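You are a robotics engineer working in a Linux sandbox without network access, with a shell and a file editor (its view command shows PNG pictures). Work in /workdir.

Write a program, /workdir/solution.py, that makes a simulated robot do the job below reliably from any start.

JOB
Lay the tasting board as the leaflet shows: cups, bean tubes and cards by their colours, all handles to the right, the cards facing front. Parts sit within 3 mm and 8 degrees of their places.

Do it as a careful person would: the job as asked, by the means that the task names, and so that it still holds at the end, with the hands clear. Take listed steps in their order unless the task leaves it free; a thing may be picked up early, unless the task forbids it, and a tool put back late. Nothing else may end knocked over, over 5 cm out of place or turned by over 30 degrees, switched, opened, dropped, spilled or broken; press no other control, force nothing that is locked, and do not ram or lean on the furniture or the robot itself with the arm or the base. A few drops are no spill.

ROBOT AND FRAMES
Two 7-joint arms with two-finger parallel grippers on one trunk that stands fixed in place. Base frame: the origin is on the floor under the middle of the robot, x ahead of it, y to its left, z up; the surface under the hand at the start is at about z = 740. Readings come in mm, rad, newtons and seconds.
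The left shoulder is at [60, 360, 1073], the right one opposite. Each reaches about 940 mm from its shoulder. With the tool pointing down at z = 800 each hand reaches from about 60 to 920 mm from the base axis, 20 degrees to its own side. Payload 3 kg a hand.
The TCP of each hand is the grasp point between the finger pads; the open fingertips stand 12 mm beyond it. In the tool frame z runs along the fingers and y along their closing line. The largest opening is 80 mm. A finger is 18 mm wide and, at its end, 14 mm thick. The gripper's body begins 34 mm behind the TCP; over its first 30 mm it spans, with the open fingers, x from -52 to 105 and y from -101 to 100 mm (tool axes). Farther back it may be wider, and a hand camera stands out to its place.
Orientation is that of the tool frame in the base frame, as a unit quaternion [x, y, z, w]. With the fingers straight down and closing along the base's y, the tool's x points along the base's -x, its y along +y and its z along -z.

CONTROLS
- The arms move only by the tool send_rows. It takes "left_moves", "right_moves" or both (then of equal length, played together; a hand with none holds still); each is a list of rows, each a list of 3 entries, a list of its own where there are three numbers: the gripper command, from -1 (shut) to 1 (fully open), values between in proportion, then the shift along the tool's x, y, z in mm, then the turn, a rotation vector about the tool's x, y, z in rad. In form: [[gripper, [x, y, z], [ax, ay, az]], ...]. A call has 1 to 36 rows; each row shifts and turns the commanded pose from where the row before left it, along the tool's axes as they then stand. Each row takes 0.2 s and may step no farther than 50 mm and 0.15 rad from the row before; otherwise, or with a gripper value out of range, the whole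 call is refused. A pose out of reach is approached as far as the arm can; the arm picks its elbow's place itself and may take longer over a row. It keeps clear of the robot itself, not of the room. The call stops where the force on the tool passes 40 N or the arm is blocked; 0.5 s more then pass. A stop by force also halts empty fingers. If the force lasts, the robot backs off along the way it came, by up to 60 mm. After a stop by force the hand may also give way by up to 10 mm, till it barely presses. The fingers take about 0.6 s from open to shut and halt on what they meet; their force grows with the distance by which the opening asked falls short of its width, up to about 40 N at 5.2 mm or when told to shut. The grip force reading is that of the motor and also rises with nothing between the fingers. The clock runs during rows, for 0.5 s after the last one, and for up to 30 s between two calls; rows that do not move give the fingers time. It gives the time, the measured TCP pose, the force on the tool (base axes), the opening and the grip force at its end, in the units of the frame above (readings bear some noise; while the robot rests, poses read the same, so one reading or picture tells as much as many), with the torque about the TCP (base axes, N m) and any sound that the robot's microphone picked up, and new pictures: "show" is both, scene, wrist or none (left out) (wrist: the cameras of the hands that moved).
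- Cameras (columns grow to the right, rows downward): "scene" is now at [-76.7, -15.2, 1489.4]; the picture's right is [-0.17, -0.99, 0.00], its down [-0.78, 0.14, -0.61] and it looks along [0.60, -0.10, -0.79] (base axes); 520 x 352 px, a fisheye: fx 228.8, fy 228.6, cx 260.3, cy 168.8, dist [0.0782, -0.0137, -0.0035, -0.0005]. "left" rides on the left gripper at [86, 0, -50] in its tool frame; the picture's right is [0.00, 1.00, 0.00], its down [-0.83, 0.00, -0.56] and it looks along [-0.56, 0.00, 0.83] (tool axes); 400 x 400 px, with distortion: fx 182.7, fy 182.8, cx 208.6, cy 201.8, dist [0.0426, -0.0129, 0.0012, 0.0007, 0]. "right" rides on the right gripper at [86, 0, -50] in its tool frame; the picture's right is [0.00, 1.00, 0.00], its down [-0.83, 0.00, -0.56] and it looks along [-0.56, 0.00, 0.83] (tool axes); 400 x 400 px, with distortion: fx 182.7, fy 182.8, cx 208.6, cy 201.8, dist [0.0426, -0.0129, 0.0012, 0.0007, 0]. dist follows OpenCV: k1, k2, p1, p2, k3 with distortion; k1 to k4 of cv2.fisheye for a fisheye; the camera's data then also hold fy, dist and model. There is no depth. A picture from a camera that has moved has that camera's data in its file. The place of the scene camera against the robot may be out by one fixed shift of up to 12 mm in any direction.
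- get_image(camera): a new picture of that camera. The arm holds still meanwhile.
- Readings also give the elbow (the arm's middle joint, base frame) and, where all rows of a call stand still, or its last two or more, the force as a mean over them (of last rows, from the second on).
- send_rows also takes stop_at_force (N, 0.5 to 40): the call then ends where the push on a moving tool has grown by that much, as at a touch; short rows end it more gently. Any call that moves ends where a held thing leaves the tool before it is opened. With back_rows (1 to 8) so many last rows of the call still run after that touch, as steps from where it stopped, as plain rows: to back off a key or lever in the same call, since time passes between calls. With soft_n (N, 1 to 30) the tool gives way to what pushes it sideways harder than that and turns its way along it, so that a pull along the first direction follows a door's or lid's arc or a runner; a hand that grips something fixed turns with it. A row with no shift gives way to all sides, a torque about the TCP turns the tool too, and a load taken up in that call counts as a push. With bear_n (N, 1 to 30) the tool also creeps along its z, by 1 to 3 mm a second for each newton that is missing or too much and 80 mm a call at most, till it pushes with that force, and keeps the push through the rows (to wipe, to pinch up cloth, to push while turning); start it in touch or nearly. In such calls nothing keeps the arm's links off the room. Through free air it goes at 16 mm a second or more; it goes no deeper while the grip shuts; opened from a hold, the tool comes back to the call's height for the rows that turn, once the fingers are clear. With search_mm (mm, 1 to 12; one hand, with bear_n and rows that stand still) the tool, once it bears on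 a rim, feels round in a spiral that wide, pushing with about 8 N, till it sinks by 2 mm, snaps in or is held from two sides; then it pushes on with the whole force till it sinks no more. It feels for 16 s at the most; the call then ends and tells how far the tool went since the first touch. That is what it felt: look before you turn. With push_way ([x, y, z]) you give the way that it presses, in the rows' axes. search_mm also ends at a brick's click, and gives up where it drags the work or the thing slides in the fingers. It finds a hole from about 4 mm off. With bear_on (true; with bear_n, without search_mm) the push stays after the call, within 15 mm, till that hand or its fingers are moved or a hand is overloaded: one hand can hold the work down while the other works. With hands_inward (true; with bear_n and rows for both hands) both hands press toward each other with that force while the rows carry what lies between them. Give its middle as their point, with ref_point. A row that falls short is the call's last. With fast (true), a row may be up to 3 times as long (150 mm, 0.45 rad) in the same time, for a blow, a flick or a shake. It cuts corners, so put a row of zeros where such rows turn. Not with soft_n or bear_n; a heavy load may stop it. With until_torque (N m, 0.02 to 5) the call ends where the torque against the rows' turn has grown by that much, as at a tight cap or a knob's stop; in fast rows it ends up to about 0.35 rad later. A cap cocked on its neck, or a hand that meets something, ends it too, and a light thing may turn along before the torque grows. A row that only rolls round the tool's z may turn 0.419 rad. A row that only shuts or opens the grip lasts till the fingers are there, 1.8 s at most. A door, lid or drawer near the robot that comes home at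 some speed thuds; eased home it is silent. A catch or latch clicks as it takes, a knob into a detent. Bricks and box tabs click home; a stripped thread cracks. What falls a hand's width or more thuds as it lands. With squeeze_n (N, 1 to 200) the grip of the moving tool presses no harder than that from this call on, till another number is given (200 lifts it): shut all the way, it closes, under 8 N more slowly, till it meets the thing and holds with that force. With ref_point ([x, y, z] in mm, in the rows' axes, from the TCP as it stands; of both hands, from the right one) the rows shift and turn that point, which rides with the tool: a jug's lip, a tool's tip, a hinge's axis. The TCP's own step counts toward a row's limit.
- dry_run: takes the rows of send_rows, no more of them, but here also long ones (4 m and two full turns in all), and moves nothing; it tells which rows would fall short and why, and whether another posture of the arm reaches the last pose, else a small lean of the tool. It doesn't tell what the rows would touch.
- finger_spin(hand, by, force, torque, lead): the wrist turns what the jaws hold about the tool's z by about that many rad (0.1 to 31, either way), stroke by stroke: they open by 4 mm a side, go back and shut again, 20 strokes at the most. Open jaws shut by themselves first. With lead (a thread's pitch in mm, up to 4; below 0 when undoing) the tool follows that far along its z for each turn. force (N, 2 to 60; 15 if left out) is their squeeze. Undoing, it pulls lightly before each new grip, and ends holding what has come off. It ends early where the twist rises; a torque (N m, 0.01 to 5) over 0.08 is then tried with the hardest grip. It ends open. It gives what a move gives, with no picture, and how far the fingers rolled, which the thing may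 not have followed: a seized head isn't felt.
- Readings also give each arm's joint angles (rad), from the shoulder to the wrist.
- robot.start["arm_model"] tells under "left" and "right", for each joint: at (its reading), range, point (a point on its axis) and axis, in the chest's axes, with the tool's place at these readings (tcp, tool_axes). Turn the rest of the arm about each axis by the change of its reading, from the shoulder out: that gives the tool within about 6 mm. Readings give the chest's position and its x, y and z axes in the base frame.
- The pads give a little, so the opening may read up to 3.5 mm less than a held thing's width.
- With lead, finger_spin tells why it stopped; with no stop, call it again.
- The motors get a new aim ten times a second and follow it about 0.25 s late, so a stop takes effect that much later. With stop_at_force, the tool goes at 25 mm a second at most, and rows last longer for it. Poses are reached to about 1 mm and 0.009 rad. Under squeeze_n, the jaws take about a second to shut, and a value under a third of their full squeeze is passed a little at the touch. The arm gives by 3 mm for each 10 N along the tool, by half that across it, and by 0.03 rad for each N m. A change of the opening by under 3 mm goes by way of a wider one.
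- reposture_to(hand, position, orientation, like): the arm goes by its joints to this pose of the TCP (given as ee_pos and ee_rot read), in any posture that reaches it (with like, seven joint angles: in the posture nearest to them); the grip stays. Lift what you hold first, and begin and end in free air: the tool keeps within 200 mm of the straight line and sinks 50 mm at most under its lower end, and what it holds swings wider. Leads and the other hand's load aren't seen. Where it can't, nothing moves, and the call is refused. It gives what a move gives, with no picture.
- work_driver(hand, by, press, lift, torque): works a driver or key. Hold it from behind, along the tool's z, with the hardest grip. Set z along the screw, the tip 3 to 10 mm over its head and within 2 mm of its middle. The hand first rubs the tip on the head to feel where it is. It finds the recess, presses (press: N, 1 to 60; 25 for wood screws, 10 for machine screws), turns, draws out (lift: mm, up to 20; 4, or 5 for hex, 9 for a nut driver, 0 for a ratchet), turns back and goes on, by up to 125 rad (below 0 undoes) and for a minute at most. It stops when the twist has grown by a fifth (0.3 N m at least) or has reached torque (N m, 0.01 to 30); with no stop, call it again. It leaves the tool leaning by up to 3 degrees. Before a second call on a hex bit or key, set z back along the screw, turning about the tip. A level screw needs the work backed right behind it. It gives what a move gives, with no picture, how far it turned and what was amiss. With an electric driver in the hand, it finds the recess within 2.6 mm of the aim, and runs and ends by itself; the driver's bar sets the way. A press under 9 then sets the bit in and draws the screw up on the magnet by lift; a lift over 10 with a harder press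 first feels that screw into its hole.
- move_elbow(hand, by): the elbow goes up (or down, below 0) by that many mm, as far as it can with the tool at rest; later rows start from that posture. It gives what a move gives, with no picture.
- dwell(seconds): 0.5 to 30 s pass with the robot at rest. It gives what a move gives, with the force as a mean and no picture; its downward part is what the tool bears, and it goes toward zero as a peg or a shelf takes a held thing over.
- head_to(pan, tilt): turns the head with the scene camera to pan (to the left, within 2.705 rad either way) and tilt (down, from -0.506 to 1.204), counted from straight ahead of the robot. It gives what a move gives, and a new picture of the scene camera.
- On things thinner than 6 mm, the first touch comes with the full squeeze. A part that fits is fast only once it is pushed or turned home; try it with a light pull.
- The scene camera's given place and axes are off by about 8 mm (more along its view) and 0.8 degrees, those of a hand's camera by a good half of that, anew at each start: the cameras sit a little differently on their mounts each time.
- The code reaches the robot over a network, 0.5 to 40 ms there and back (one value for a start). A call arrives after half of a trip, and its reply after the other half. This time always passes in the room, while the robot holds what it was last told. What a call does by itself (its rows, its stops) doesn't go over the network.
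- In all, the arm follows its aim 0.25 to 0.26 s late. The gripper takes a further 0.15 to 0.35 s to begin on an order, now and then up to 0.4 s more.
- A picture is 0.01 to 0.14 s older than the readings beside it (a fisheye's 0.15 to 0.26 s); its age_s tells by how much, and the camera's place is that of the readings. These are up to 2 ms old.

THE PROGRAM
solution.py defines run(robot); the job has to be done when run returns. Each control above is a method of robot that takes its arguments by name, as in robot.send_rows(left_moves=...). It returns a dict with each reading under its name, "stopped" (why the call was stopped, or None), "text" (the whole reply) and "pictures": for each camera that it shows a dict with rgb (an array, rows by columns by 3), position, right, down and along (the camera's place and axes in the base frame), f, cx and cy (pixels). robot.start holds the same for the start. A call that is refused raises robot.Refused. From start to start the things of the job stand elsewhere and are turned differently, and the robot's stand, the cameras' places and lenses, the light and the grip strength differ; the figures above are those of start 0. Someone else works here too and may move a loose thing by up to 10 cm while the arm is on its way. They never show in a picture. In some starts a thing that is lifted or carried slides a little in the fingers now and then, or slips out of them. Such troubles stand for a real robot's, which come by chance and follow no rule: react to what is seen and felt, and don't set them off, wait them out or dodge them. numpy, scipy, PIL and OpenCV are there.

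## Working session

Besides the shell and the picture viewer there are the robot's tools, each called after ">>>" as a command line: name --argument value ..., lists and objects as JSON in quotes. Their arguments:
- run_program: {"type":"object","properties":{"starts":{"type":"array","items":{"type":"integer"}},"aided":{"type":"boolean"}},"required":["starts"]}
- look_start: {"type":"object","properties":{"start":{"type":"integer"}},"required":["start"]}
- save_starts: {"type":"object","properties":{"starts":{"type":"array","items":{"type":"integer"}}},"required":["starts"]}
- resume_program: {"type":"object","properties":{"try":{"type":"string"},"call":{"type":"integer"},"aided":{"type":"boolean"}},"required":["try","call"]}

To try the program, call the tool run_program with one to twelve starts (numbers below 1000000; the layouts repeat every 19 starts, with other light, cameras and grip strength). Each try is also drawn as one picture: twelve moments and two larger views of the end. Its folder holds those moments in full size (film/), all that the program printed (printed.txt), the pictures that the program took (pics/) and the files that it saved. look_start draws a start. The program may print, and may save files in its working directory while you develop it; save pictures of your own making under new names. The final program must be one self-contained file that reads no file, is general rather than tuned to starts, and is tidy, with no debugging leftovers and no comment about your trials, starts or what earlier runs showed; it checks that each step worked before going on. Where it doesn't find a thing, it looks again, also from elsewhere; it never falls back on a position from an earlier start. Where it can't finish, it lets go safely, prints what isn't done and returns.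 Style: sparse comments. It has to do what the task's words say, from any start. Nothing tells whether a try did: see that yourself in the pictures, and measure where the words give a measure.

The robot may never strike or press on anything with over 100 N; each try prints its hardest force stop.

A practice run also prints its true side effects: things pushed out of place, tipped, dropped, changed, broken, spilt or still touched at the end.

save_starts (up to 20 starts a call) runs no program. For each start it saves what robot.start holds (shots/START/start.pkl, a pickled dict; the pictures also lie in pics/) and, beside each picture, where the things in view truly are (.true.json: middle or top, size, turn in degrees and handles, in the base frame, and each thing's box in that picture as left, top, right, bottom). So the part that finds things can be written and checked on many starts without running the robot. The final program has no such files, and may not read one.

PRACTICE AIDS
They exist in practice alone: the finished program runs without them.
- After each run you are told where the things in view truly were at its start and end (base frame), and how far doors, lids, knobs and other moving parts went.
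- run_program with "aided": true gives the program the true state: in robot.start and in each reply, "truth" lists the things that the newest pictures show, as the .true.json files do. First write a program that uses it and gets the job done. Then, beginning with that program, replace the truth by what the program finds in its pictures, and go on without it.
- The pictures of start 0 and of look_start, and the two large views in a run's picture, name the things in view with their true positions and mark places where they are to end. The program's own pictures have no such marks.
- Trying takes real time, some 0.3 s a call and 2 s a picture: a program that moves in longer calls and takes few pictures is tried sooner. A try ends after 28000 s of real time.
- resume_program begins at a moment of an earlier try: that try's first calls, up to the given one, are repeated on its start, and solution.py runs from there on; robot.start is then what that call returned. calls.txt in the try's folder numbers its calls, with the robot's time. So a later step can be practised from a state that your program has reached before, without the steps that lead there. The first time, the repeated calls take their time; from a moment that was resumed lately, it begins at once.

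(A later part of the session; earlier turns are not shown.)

```bash
cd /workdir; ls; wc -l src/*; cat mk.sh; cat src/a_head.py src/b_things.py
```

```text
clean.py
close.pkl
dev.py
e1.py
ev.py
exp
inst.pkl
inst_s.pkl
lm.py
mk.sh
mont.py
o1.txt
o2.txt
old
pics
plot.py
pre.py
prev
replay.py
runs
scene.pkl
shots
solution.py
sp.pkl
spoonfits.pkl
spoons.pkl
src
start0
stops.txt
sub.py
t_b.py
t_c.py
t_el.py
t_f.py
t_f2.py
t_g.py
t_h.py
t_inst.py
t_inst2.py
t_l.py
t_l2.py
t_lg.py
t_m.py
t_mem.py
t_n.py
t_o.py
t_o2.py
t_p.py
t_p2.py
t_q.py
t_q2.py
t_r.py
t_r2.py
t_r3.py
t_s.py
t_s2.py
t_sp.py
t_u.py
t_u2.py
t_u3.py
t_u4.py
t_u5.py
t_v.py
t_v2.py
t_v3.py
t_v4.py
t_w.py
t_x.py
t_y.py
t_y2.py
t_z.py
tp_cup.txt
tp_dish.txt
tp_glass.txt
tp_tube.txt
trace.txt
v
  126 src/a_head.py
  115 src/b_things.py
  198 src/c_arm.py
  227 src/d_view.py
  229 src/e_find.py
  231 src/f_scene.py
  304 src/g_plan.py
  434 src/h_job.py
 1864 total
#!/bin/bash
# mk.sh [extra files]: builds solution.py (and clean.py for the offline tools)
cd /workdir && cat src/*.py > clean.py && cat src/*.py "$@" > solution.py && python -c "import solution" && wc -l solution.py
"""Lays the tasting board in the leaflet's order: cards, tubes, glasses, sugar dish, cups, spoons.

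Lengths are in mm, angles in degrees, poses are 4 x 4 matrices in the base frame.
The board's frame lies in the middle of its top, x to its right and y to its back.
"""
import itertools
from dataclasses import dataclass
from functools import cached_property, partial

import cv2
import numpy as np
from scipy import ndimage
from scipy.optimize import least_squares
from scipy.spatial import cKDTree
from scipy.spatial.transform import Rotation


class Trouble(Exception):
    """A step did not work."""


class EmptyHand(Trouble):
    """The fingers closed on nothing, or lost what they held."""


class SeatMissed(Trouble):
    """The board may no longer be where it was."""


# ---------------------------------------------------------------- geometry

def norm(v):
    return np.linalg.norm(v, axis=-1)


def unit(v):
    return v / np.maximum(norm(v), 1e-9)[..., None]


def wrap(angle):
    return (angle + 180) % 360 - 180


def shift(x=0.0, y=0.0, z=0.0):
    v = np.stack(np.broadcast_arrays(x, y, z), -1)
    T = np.tile(np.eye(4), v.shape[:-1] + (1, 1))
    T[..., :3, 3] = v
    return T


def turn(x=0.0, y=0.0, z=0.0):
    v = np.stack(np.broadcast_arrays(x, y, z), -1)
    T = np.tile(np.eye(4), v.shape[:-1] + (1, 1))
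    T[..., :3, :3] = Rotation.from_rotvec(v.reshape(-1, 3), degrees=True).as_matrix().reshape(v.shape + (3,))
    return T


def inv(T):
    return np.linalg.inv(T)


def apply(T, points):
    return points @ np.swapaxes(T[..., :3, :3], -1, -2) + T[..., None, :3, 3]


def rotvec(T):
    return Rotation.from_matrix(T[..., :3, :3]).as_rotvec(degrees=True)


def heading(T):
    return np.degrees(np.arctan2(T[..., 1, 0] - T[..., 0, 1], T[..., 0, 0] + T[..., 1, 1]))


def lean(T):
    return np.degrees(np.arccos(np.clip(T[..., 2, 2], -1, 1)))


def gap(A, B):
    return norm(A[..., :3, 3] - B[..., :3, 3])


def blend(A, B, share):
    step = inv(A) @ B
    return A @ shift(*share * step[:3, 3]) @ turn(*share * rotvec(step))


def grid(*axes):
    return np.stack(np.meshgrid(*axes, indexing="ij"), -1).reshape(-1, len(axes)).astype(float)


def spaced(lo, hi, step):
    return np.linspace(lo, hi, int(np.ceil(abs(hi - lo) / step)) + 1)


def ring(radius, z, count):
    a = (np.arange(count) + 0.5) * 2 * np.pi / count
    return np.c_[radius * np.cos(a), radius * np.sin(a), np.full(count, float(z))]


def maximise(value, spread, stages, count=160, prior=0.004):
    """Cross-entropy search, drawn towards zero by the prior; value(x, stage) rates many rows of parameters at once."""
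    random = np.random.default_rng(0)
    size = len(spread)
    mean, cov = np.zeros(size), np.eye(size)
    for stage in stages:
        x = random.multivariate_normal(mean, cov + 1e-5 * np.eye(size), count, method="cholesky")
        x[0] = mean
        x *= np.greater(spread, 0)
        best = x[np.argsort(prior * (x * x).sum(1) - value(x * spread, stage))[:count // 10]]
        mean = np.average(best, 0, np.arange(len(best), 0, -1.0) ** 2)
        cov = 0.1 * cov + 0.9 * np.cov(best.T)
    return mean * spread


def best_of(results):
    return max(results, key=lambda result: result[1])


DOWN = turn(y=180)


def tool_pose(position, yaw=0.0, pitch=0.0):
    """Fingers down; a positive pitch points them away from the camera's side."""
    return shift(*position) @ turn(z=yaw) @ DOWN @ turn(y=-pitch)


# ---------------------------------------------------------------- the board and its parts

TABLE_ABOUT = 740.0
BOARD_HALF = np.array([200.0, 105.0])
BOARD_THICK = 24.0
MAT_THICK = 8.0
REST_THICK = 16.0
COLUMNS = {"red": -136.0, "green": -28.0, "blue": 80.0}
ORDER = ("card", "tube", "glass", "dish", "cup", "spoon")
COLOURED = ("card", "tube", "cup")
SPINS_FREELY = ("tube", "glass", "dish")

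# A part's frame lies at its foot with z up; x runs along a card or towards a handle, and a card faces -y.
SEATS = {"card": (0, 82, -14), "tube": (28, 30, -18), "glass": (-22, 30, -10),
         "dish": (84, -38, -10), "cup": (-6, -38, -10), "spoon": (0, -87, -2.5)}
HEIGHT = {"card": 62, "tube": 86, "glass": 72, "dish": 42, "cup": 52, "spoon": 5.5}
PROFILE = {"tube": ((0, 86), (11, 11)), "glass": ((0, 72), (19.5, 23.2)),
           "dish": ((0, 42), (21.5, 25)), "cup": ((0, 15, 32, 52), (17, 22, 25.5, 27.5))}
CUP_HANDLE = grid([30, 35, 40, 45], [-3.5, 3.5], spaced(24, 48, 6))
BOWL = np.concatenate([ring(r, 0, round(50 * r)) for r in spaced(0.1, 0.8, 0.1)]) * [13.5, 9, 0] - [33, 0, 0]
RIM_RINGS = np.array([ring(r, 5.5, 24) for r in (0.6, 0.92, 1.22)]) * [13.5, 9, 1] - [33, 0, 0]
NECK = np.array([grid(spaced(-15, 1, 2), [y], [3]) for y in (-6, 0, 6)])
TURNED_OVER = shift(z=6) @ turn(x=180)      # a spoon, about its length


def radius(kind, z):
    return np.interp(z, *PROFILE[kind])


def surface(kind):
    if kind == "card":
        return grid(spaced(-30, 30, 6), [-1, 1], spaced(0, 62, 7))
    if kind == "spoon":
        return np.r_[grid(spaced(-20, 46, 6), [-3, 3], [1, 4]), ring(1, 6, 12) * [13, 8.5, 1] - [33, 0, 0], [[-33, 0, 0]]]
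    top = HEIGHT[kind]
    rings = [ring(radius(kind, z), z, int(radius(kind, z) * 0.9)) for z in spaced(0, top, 10)]
    rings += [ring(radius(kind, top) / 2, z, 6) for z in (0, top)]
    return np.concatenate(rings + [CUP_HANDLE] * (kind == "cup"))


SURFACE = {kind: surface(kind) for kind in ORDER}
HOLDERS = {"card": grid(spaced(-31, 31, 6), [-8, 0, 8], [10]), "tube": np.r_[ring(15, 18, 16), ring(15, 9, 16)],
           "spoon": grid([-36, -28, 32, 40], [-12, 0, 12], [0])}


def middle(kind):
    return shift(z=HEIGHT[kind] / 2)


def lowest(kind, pose):
    return apply(pose, SURFACE[kind])[:, 2].min()


def resting(kind, attitude):
    """The part's pose in that attitude, on a level surface and with its middle over the origin."""
    T = attitude @ inv(middle(kind))
    return shift(z=-lowest(kind, T)) @ T


def fallen(kind):
    if kind == "card":
        return [resting(kind, turn(x=side)) for side in (-90, 90)]
    if kind == "spoon":
        return [TURNED_OVER]
    taper = np.degrees(np.arctan2(radius(kind, HEIGHT[kind]) - radius(kind, 0), HEIGHT[kind]))
    return [resting(kind, turn(y=90 - taper) @ turn(z=spin)) for spin in ((-62, 62) if kind == "cup" else (0,))]


FALLEN = {kind: fallen(kind) for kind in ORDER}


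def is_face_down(kind, pose):
    return kind == "spoon" and pose[2, 2] < 0


def levelled(kind, pose):
    """The pose turned about the part's middle into the nearest attitude in which it can rest."""
    up = pose[2, :3]
    ups = np.array([T[2, :3] for T in [np.eye(4)] + FALLEN[kind]])
    if kind in SPINS_FREELY:
        ups = np.c_[np.outer(norm(ups[:, :2]), unit(up[:2])), ups[:, 2]]
    wanted = ups[(ups @ up).argmax()]
    angle = np.degrees(np.arccos(min(wanted @ up, 1)))
    return pose @ middle(kind) @ turn(*unit(np.cross(wanted, up)) * angle) @ inv(middle(kind))


@dataclass(eq=False)
class Part:
    kind: str
    colour: str = None
    pose: np.ndarray = None         # None while it is not known where the part is
    last_seen: np.ndarray = None    # the room that a lost part filled, which the hands keep out of
    trust: float = 1.0              # grows each time that several views confirm a pose that a single one put in doubt

    def __str__(self):
        return f"{self.colour} {self.kind}" if self.colour else self.kind

    @property
    def paint(self):
        return "pale" if self.kind == "spoon" else self.colour

    def points(self):
        return apply(self.pose, SURFACE[self.kind])

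    def centre(self):
        return (self.pose @ middle(self.kind))[:3, 3]


def deviation(kind, pose, wanted):
    """Distance and angle between two poses of a part; a card is taken at its slot, in which it may lean."""
    point = shift(z=7) if kind == "card" else middle(kind)
    error = inv(wanted @ point) @ pose @ point
    return norm(error[:3, 3]), lean(error) if kind in SPINS_FREELY else norm(rotvec(error))
```

```bash
cd /workdir; cat src/c_arm.py src/d_view.py
```

```text
# ---------------------------------------------------------------- arms

SIDE = {"left": 1, "right": -1}
CAMERA_AT = np.array([86.0, 0.0, -50.0])
CAMERA_AXIS = np.array([-0.5623, 0.0, 0.8269])
FULL_OPENING = 80.0

# Palm, rear box, camera, its stalk and the wrist, as boxes in the tool frame.
HAND_BOXES = np.array([[[-20, -102, -112], [20, 102, -35]], [[-53, -18, -86], [-20, 18, -46]],
                       [[74, -16, -86], [112, 16, -48]], [[20, -6, -100], [74, 6, -68]],
                       [[-70, -92, -165], [48, 48, -108]], [[-65, -65, -290], [65, 65, -165]]], float)


def box_skin(lo, hi, step):
    points = grid(*(spaced(a, b, step) for a, b in zip(lo, hi)))
    return points[((points == lo) | (points == hi)).any(1)]


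HAND_SKIN = np.concatenate([box_skin(*box, step) for box, step in zip(HAND_BOXES, (21, 21, 21, 32, 45, 65))])


def finger_skin(opening):
    half = opening / 2
    return np.concatenate([grid([-9, 9], [s * half, s * (half + thick)], [z])
                           for s in (-1, 1) for z, thick in ((12, 14.5), (-5, 20), (-23, 26))])


def box_distance(offset, half):
    return norm(np.maximum(np.abs(offset) - half, 0))


def clearance(tool, points, opening):
    """Least distance to the points from the hand's body, and from its fingers."""
    q = (points - tool[:3, 3]) @ tool[:3, :3]
    q = q[(np.abs(q[:, 0] - 22) < 115) & (np.abs(q[:, 1]) < 125) & (q[:, 2] < 35)]
    body = box_distance(q[:, None] - HAND_BOXES.mean(1), np.ptp(HAND_BOXES, axis=1) / 2)
    half = np.c_[np.full(len(q), 9.5), np.interp(q[:, 2], [-23, 12], [13, 7.3]), np.full(len(q), 23.5)]
    fingers = box_distance(np.c_[q[:, 0], np.abs(q[:, 1]) - opening / 2 - half[:, 1], q[:, 2] + 11.5], half)
    return body.min(initial=23), fingers.min(initial=23)


def wound(p):
    """Tool poses from rows of position, yaw and tilt."""
    x, y, z, yaw, roll, pitch = np.moveaxis(p, -1, 0)
    return shift(x, y, z) @ turn(z=yaw) @ DOWN @ turn(roll, pitch)


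def paced(line, step):
    """Tool poses along a line of unwound poses, one a row, with a soft start and end."""
    legs = np.diff(line, axis=0)
    rows = np.r_[0, np.cumsum(np.maximum(norm(legs[:, :3]) / step, (np.abs(legs[:, 3]) + norm(legs[:, 4:])) / 8))]
    for count in itertools.count(1):
        speeds = np.minimum(np.minimum(np.arange(count), np.arange(count)[::-1]) + 1, 3) / 3
        if speeds.sum() >= rows[-1]:
            at = np.cumsum(speeds) / speeds.sum() * rows[-1]
            return list(wound(np.stack([np.interp(at, rows, column) for column in line.T], 1)))


class Arm:
    def __init__(self, robot, name):
        self.robot, self.name, self.side = robot, name, SIDE[name]
        self.shoulder = np.add(robot.start["chest position"], robot.start["arm_model"][name]["point"][0])
        self.home = tool_pose((340, 400 * self.side, TABLE_ABOUT + 590))
        self.reply = robot.start
        self.aim = self.pose()
        self.opening = FULL_OPENING
        self.load = None            # the part in the fingers
        self.held = None            # its pose in the tool frame
        self.gravity = None         # the way down in the tool frame when it was taken
        self.mount = np.eye(4)      # the camera's true pose in the frame of its given one
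        self.white = None           # the camera's colour cast

    def pose(self):
        T = shift(*self.reply[self.name + "_ee_pos"])
        T[:3, :3] = Rotation.from_quat(self.reply[self.name + "_ee_rot"]).as_matrix()
        return T

    def width(self):
        return self.reply[self.name + "_width"]

    def flange(self, tools):
        return tools[..., :3, 3] - 207 * tools[..., :3, 2] - self.shoulder

    def easiest_yaw(self, tools):
        flange = self.flange(tools)
        return np.degrees(np.arctan2(flange[..., 1], flange[..., 0])) - 45 * self.side

    def twist(self, tools):
        return wrap(heading(tools @ DOWN) - self.easiest_yaw(tools))

    def strain(self, tools):
        """A cost for each tool pose: 0 in easy reach, infinite where the arm cannot get."""
        flange, z = self.flange(tools), tools[..., :3, 2]
        reach = np.hypot(norm(np.cross(flange, z)) - 88, (flange * z).sum(-1))
        outward = (unit(flange[..., :2]) * z[..., :2]).sum(-1)
        excess = np.maximum([(reach - 665) / 42, (360 - norm(flange)) / 55, (outward - 0.6) / 0.22], 0)
        cost = (excess ** 2).sum(0) + np.maximum(np.abs(self.twist(tools)) / 35 - 3.4, 0) ** 2
        return np.where((excess > 1).any(0), np.inf, cost)

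    def unwound(self, start, end):
        """Two poses as rows of position, yaw and tilt, with the yaw counted the way the wrist can turn."""
        ends = np.array([start, end])
        yaw = self.easiest_yaw(ends) + self.twist(ends)
        if abs(wrap(yaw[1] - yaw[0])) < 25:
            yaw[1] = yaw[0] + wrap(yaw[1] - yaw[0])
        return np.c_[ends[:, :3, 3], yaw, rotvec(inv(turn(z=yaw) @ DOWN) @ ends)[:, :2]]

    def rows(self, poses):
        """Rows through the poses, rounded as the robot rounds them, and the aim that they end at."""
        grip = float(np.clip(self.opening / 40 - 1, -1, 1))
        aim, rows = self.aim, []
        for pose in poses:
            step = inv(aim) @ pose
            move, spin = step[:3, 3].round(1), np.radians(rotvec(step)).round(3)
            rows.append([grip, move.tolist(), spin.tolist()])
            aim = aim @ shift(*move) @ turn(*np.degrees(spin))
        return {self.name + "_moves": rows}, aim

    def can_reach(self, *tools):
        """Asks the robot whether the hand could go through these poses from where it is."""
        lines = (self.unwound(a, b) for a, b in zip((self.aim,) + tools, tools))
        poses = [T for line in lines for T in wound(np.linspace(*line, 4)[1:])]
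        try:
            return "would fall short" not in self.robot.dry_run(**self.rows(poses)[0])["text"]
        except self.robot.Refused:
            return False

    def follow(self, poses, **options):
        """Runs through the poses, one a row; returns why it was stopped, if it was."""
        for first in range(0, len(poses), 36):
            rows, aim = self.rows(poses[first:first + 36])
            self.reply = self.robot.send_rows(**rows, **options)
            why = self.reply["stopped"] or ("out of reach" if "out of reach" in self.reply["text"] else None)
            self.aim = self.pose() if why else aim
            if why:
                return why
        return None

    def run(self, poses):
        why = self.follow(poses + poses[-1:])
        if why:
            raise Trouble(f"the {self.name} arm stopped: {why}")

    def move(self, goal, step=44.0):
        self.run(paced(self.unwound(self.aim, goal), step))

    def legs(self, line):
        """The line of unwound poses in pieces over which the elbow creeps but little; a wrist near its end drives it most."""
        steps, twist = np.diff(line, axis=0), np.abs(self.twist(wound(line)))
        creep = norm(steps[:, 4:]) / 40 + np.diff(np.maximum(twist, 110)).clip(0) / 22
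        if self.load is None:
            creep += norm(steps[:, :3]) / 400 + np.abs(np.diff(twist)) / 250
        creep = np.cumsum(creep)
        cuts = np.unique(np.r_[0, np.searchsorted(creep, spaced(0, creep[-1], 1)[1:-1]) + 1, len(steps)])
        return [line[first:last + 1] for first, last in zip(cuts, cuts[1:])]

    def raise_elbow(self):
        """The elbow creeps sideways as the arm moves, and could meet a wall."""
        across = unit(np.cross([0, 0, 1], self.flange(self.aim)))
        if abs((self.reply[self.name + "_elbow"] - self.shoulder) @ across) > 70:
            self.reply = self.robot.move_elbow(hand=self.name, by=200)

    def set_fingers(self, opening):
        self.opening = opening
        for _ in range(3):
            if not self.follow([self.aim] * 3):
                return

    def settle(self, target, tolerance=0.5, **options):
        """Trims the aim sideways until the measured place is the target's."""
        for _ in range(4):
            error = target[:2, 3] - self.pose()[:2, 3]
            if norm(error) < tolerance:
                return
            self.follow([shift(*np.clip(0.7 * error, -3, 3)) @ self.aim], **options)

    def feel_down(self, height, force=4.0, step=4.0):
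        """Lowers the hand to that height or till it touches, slowly at the end; returns why it was stopped, if it was."""
        way = max(self.pose()[2, 3] - height, 0.1)
        quick = max(way - 5, 0)
        drops = np.r_[spaced(0, quick, step)[1:], spaced(quick, way, 1.3)[1:]]
        return self.follow(list(shift(z=-drops) @ self.aim), stop_at_force=force)

    def viewpoint(self, target, height, yaw=0.0, pitch=-20.0):
        """A tool pose in reach whose camera looks at the target from that height."""
        T = tool_pose((0, 0, 0), yaw, pitch)
        axis = T[:3, :3] @ CAMERA_AXIS
        T[:3, 3] = target + axis * height / axis[2] - T[:3, :3] @ CAMERA_AT
        for _ in range(60):
            if self.strain(T) < 0.5:
                break
            T[:2, 3] += 12 * unit(self.shoulder[:2] + (450, 0) - T[:2, 3])
        return T

    def look(self):
        return View(self.robot.get_image(camera=self.name)["pictures"][self.name], self)


# ---------------------------------------------------------------- pictures

def blur(image, sigma):
    return cv2.GaussianBlur(image, (0, 0), sigma)


def disc(radius):
    return cv2.getStructuringElement(cv2.MORPH_ELLIPSE, (2 * round(radius) + 1,) * 2)


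def sample(image, uv, method=cv2.INTER_LINEAR):
    count = uv.size // 2
    flat = np.zeros((count // 1024 + 1, 1024, 2), np.float32)
    flat.reshape(-1, 2)[:count] = uv.reshape(-1, 2)
    values = cv2.remap(image, flat, None, method, borderMode=cv2.BORDER_REPLICATE)
    return values.reshape(-1, *image.shape[2:])[:count].reshape(uv.shape[:-1] + image.shape[2:])


def packed(layer):
    """One byte a value, for the layers that are kept."""
    return np.clip(layer * 64 + 128.5, 0, 255).astype(np.uint8)


def unpacked(values):
    return values / np.float32(64) - 2


def chroma(rgb):
    """Redness and blueness, whatever the brightness."""
    ln = np.log(rgb + 4)
    return ln[..., ::2] - ln[..., 1:2]


class View:
    """A hand camera's picture; it follows the arm's current estimate of the camera's mount."""

    def __init__(self, picture, arm):
        self.arm, self.tool, self.width = arm, arm.pose(), arm.width()
        self.pixels = picture["rgb"]
        self.given = shift(*picture["position"])
        self.given[:3, :3] = np.stack([picture["right"], picture["down"], picture["along"]], 1)
        self.optics = [float(v) for v in (picture["f"], picture["fy"], picture["cx"] - 0.5, picture["cy"] - 0.5,
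                                          *picture["dist"][:4])]
        self.mask_fingers()

    @property
    def rgb(self):
        return self.pixels.astype(np.float32)

    @property
    def camera(self):
        return self.given @ self.arm.mount

    def lens(self, x, y, z):
        fx, fy, cx, cy, k1, k2, p1, p2 = self.optics
        z = np.maximum(z, 0.01)
        x, y = x / z, y / z
        r2 = np.minimum(x * x + y * y, 3)
        gain = 1 + r2 * (k1 + k2 * r2) + 2 * p1 * np.clip(y, -2, 2) + 2 * p2 * np.clip(x, -2, 2)
        return np.stack([(x * gain + p2 * r2) * fx + cx, (y * gain + p1 * r2) * fy + cy], -1)

    def project(self, points):
        camera = self.camera
        return self.lens(*np.moveaxis((points - camera[:3, 3]) @ camera[:3, :3], -1, 0))

    def mask_fingers(self):
        inner = self.width / 2
        solids = [grid([-20, 20], [-100, 100], [-34])]
        for side in (-1, 1):
            solids.append(grid([-9.5, 9.5], [side * (inner - 1), side * (inner + 15)], [-7, 12]))
            solids.append(np.r_[grid([-10, 10], [side * (inner + 6), side * (inner + 16)], [-4]),
                                grid([-11, 11], [side * (inner + 8), side * (inner + 27)], [-20, -36])])
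        hand = np.zeros(self.pixels.shape[:2], np.uint8)
        for solid in solids:
            cv2.fillConvexPoly(hand, cv2.convexHull(self.project(apply(self.tool, solid)).round().astype(np.int32)), 1)
        hand = cv2.dilate(hand, disc(12 if self.arm.white is None else 2))
        self.free = np.pad(1 - hand[3:-3, 3:-3], 3)

    def sees(self, uv):
        return sample(self.free, uv, cv2.INTER_NEAREST) > 0

    @cached_property
    def ridges(self):
        """Edges as doubled-angle vectors of even strength, sharp and in two degrees of blur."""
        ln = np.log(self.rgb + 12)
        layers = np.dstack([blur(ln.mean(2), 0.8), blur(ln[..., ::2] - ln[..., 1:2], 1.1)])
        gx, gy = cv2.Scharr(layers, -1, 1, 0), cv2.Scharr(layers, -1, 0, 1)
        field = np.dstack([(gx * gx - gy * gy).sum(2), 2 * (gx * gy).sum(2)])
        energy = norm(field)
        field *= (self.free / (blur(cv2.dilate(energy, np.ones((5, 5))), 1) + 9 * np.percentile(energy, 25)))[..., None]
        field -= blur(field, 4)
        return packed(field * 1.4), packed(blur(field, 1.0) * 2.0), packed(blur(field, 1.8) * 3.2)

    @cached_property
    def paints(self):
        a, b = np.moveaxis(chroma(blur(self.rgb, 0.6)) - self.arm.white, -1, 0).astype(np.float32)
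        excess = {"red": np.minimum(a - 0.15, a + 1.5 * b - 0.08), "green": np.minimum(-a - 0.04, -b - 0.3 * a - 0.02),
                  "blue": np.minimum(b, 0.5 * b - a) - 0.09, "brown": 2 * np.minimum(-b - 0.6 * a - 0.08, a - 0.1),
                  "pale": 2.5 * (0.2 - np.maximum(np.abs(a), np.abs(b)))}
        return {colour: packed(np.clip(value / 0.2, 0, 1)) for colour, value in excess.items()}

    def paint(self, colour):
        return unpacked(self.paints[colour])

    def near_paint(self, colour):
        return np.minimum(8 * blur(self.paint(colour), 8), 1)

    def glints(self):
        light = np.log(blur(self.rgb.min(2), 1.1) + 12)
        xx, yy, xy = (cv2.Sobel(light, -1, *order) for order in ((2, 0), (0, 2), (1, 1)))
        return blur(cv2.dilate(np.maximum(-(xx + yy) / 2 - np.hypot((xx - yy) / 2, xy), 0), disc(3)), 1.5)

    def warmth(self):
        return (chroma(self.rgb) - self.arm.white).astype(np.float32) @ np.float32([1, -1])

    def brightest(self):
        light = blur(self.rgb.mean(2), 1.5)
        return (light > 0.72 * np.percentile(light, 85)).astype(np.float32)


def overlay(views, layer, points):
    """The mean of a layer over the views that see each point, and how many do."""
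    total = count = 0
    for view in views:
        uv = view.project(points)
        seen = view.sees(uv)
        total, count = total + (sample(layer(view), uv) * seen if seen.any() else 0.0 * seen), count + seen
    return total / np.maximum(count, 1), count


def agreement(views, points):
    """How alike the views show the bright spots among these points."""
    lights = [sample(view.rgb, uv).mean(1) ** 2 for view in views for uv in [view.project(points)] if view.sees(uv).all()]
    return norm(sum((unit(light - light.mean()) for light in lights), np.zeros(len(points)))) / max(len(lights), 1)


# ---------------------------------------------------------------- the board's pose and the cameras' mounts

CELL = 4.0
FLOOR_PLAN = grid(np.arange(0, 1200, CELL), np.arange(-1000, 1000, CELL), [0]).reshape(300, 500, 3)


def cells(points):
    """Indices into a map of the floor plan."""
    return tuple(np.clip((points[..., k] - FLOOR_PLAN[0, 0, k]) / CELL + 0.5, 0, FLOOR_PLAN.shape[k] - 1).astype(int) for k in (0, 1))


def board_edges():
    """Rows of point, outward normal and the colour contrast that falls across the edge."""
    contrast = {"red": (1, -0.5, -0.5), "green": (-1, 1, 0), "blue": (-1, 0, 1)}
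    rows = []
    for s in (-1, 1):
        for colour, x in COLUMNS.items():
            rows += [(x + t, -68 + 4 * s, 0.3, 0, s, 0, *contrast[colour]) for t in spaced(-42, 42, 8)]
            rows += [(x + 46 * s, -68 + t, 0.3, s, 0, 0, *contrast[colour]) for t in (-1.2, 0, 1.2)]
            rows += [(x + t, 82 + 8.3 * s, 0.3, 0, s, 0, 0.2, 0.6, -0.8) for t in spaced(-26, 26, 9)]
            rows += [(x + 31.3 * s, 82 + t, 0.3, s, 0, 0, 0.2, 0.6, -0.8) for t in (-5.5, 5.5)]
        rows += [(t, 105 * s, 0, 0, s, 0, -0.33, -0.33, -0.33) for t in spaced(-190, 190, 10)]
        rows += [(200 * s, t, 0, s, 0, 0, -0.33, -0.33, -0.33) for t in spaced(-95, 95, 10)]
    return np.array(rows, float)


BOARD_EDGES = board_edges()


def guess_board(views, height):
    """The reddest rectangle of the board's size, but for a half turn, and how much it stands out."""
    redness, count = overlay(views, lambda v: np.clip(chroma(v.rgb)[..., 0] - np.median(chroma(v.rgb)[..., 0]), -0.3, 0.3),
                             FLOOR_PLAN + (0, 0, height))
    window = grid(*[np.arange(-64, 65) * CELL] * 2, [0]).reshape(129, 129, 3)
    best = 0, None
    for yaw in range(0, 180, 3):
        outside = (np.abs(apply(turn(z=-yaw), window)[..., :2]) - BOARD_HALF).max(-1)
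        inner, rim = (outside < 0) & (outside > -50), (outside >= 0) & (outside < 28)
        response = cv2.filter2D(redness, -1, inner / inner.sum() - rim / rim.sum())
        if response.max() > best[0]:
            best = response.max(), shift(*FLOOR_PLAN.reshape(-1, 3)[response.argmax(), :2], height) @ turn(z=yaw)
    return best[::-1]


def match_board(view, board, reach):
    points, normals = apply(board, BOARD_EDGES[:, :3]), BOARD_EDGES[:, 3:6] @ board[:3, :3].T
    uv = view.project(points)
    along = unit(view.project(points + np.cross([0, 0, 0.5], normals)) - uv)
    across = along[:, ::-1] * [1, -1]
    across *= np.sign(((view.project(points + normals / 2) - uv) * across).sum(1, keepdims=True))
    s = np.arange(-reach - 2, reach + 2.01, 0.25)
    line = uv[:, None] + across[:, None] * s[:, None]
    profile = sum(sample(view.rgb, line + along[:, None] * k, cv2.INTER_CUBIC) for k in (-0.7, 0, 0.7)) / 3
    fall = -4 * ndimage.gaussian_filter1d((profile * BOARD_EDGES[:, None, 6:]).sum(-1), 3, axis=1, order=1)
    best = fall[:, 8:-8].argmax(1) + 8
    left, peak, right = (fall[np.arange(len(best)), best + k] for k in (-1, 0, 1))
    offset = s[best] + 0.125 * np.clip((left - right) / (left - 2 * peak + right - 1e-9), -1, 1)
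    is_outline = BOARD_EDGES[:, 2] == 0
    usable = view.sees(uv) & (~is_outline | (((view.camera[:3, 3] - points) * normals).sum(1) < -5))
    found = usable & (peak > 3) & (peak >= np.maximum(left, right))
    return found, (uv + across * offset[:, None])[found], across[found], usable.sum()


def fit_board(views, board, arms=(), reaches=(10, 7, 5, 3, 2)):
    """Refines the board's pose, and the mounts of the given arms; also returns the share of edges that fit."""
    for reach in reaches:
        matches = [match_board(view, board, reach) for view in views]
        mounts = [arm.mount for arm in arms]

        def place(x):
            for arm, mount, change in zip(arms, mounts, x[4:].reshape(-1, 6)):
                arm.mount = mount @ shift(*change[:3]) @ turn(*change[3:])
            return board @ shift(x[0], x[1], x[3] if arms else 0) @ turn(z=x[2])

        def residuals(x):
            points = apply(place(x), BOARD_EDGES[:, :3])
            errors = [((view.project(points[found]) - at) * across).sum(1)
                      for view, (found, at, across, _) in zip(views, matches)]
            return np.concatenate(errors + [0.02 * x])

        fit = least_squares(residuals, np.zeros(4 + 6 * len(arms)), loss="cauchy", f_scale=max(reach / 5, 0.5), max_nfev=25)
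        board = place(fit.x)
    return board, (np.abs(fit.fun[:-len(fit.x)]) < 0.8).sum() / max(sum(m[3] for m in matches), 30)


def colour_cast(views, board):
    wood = apply(board, grid(spaced(-180, 180, 6), [-8, -4, 0, 60], [0]))
    colours = [sample(view.rgb, uv)[view.sees(uv)] for view in views for uv in [view.project(wood)]]
    return np.median(chroma(np.concatenate(colours)), 0) - (0.30, -0.16)
```

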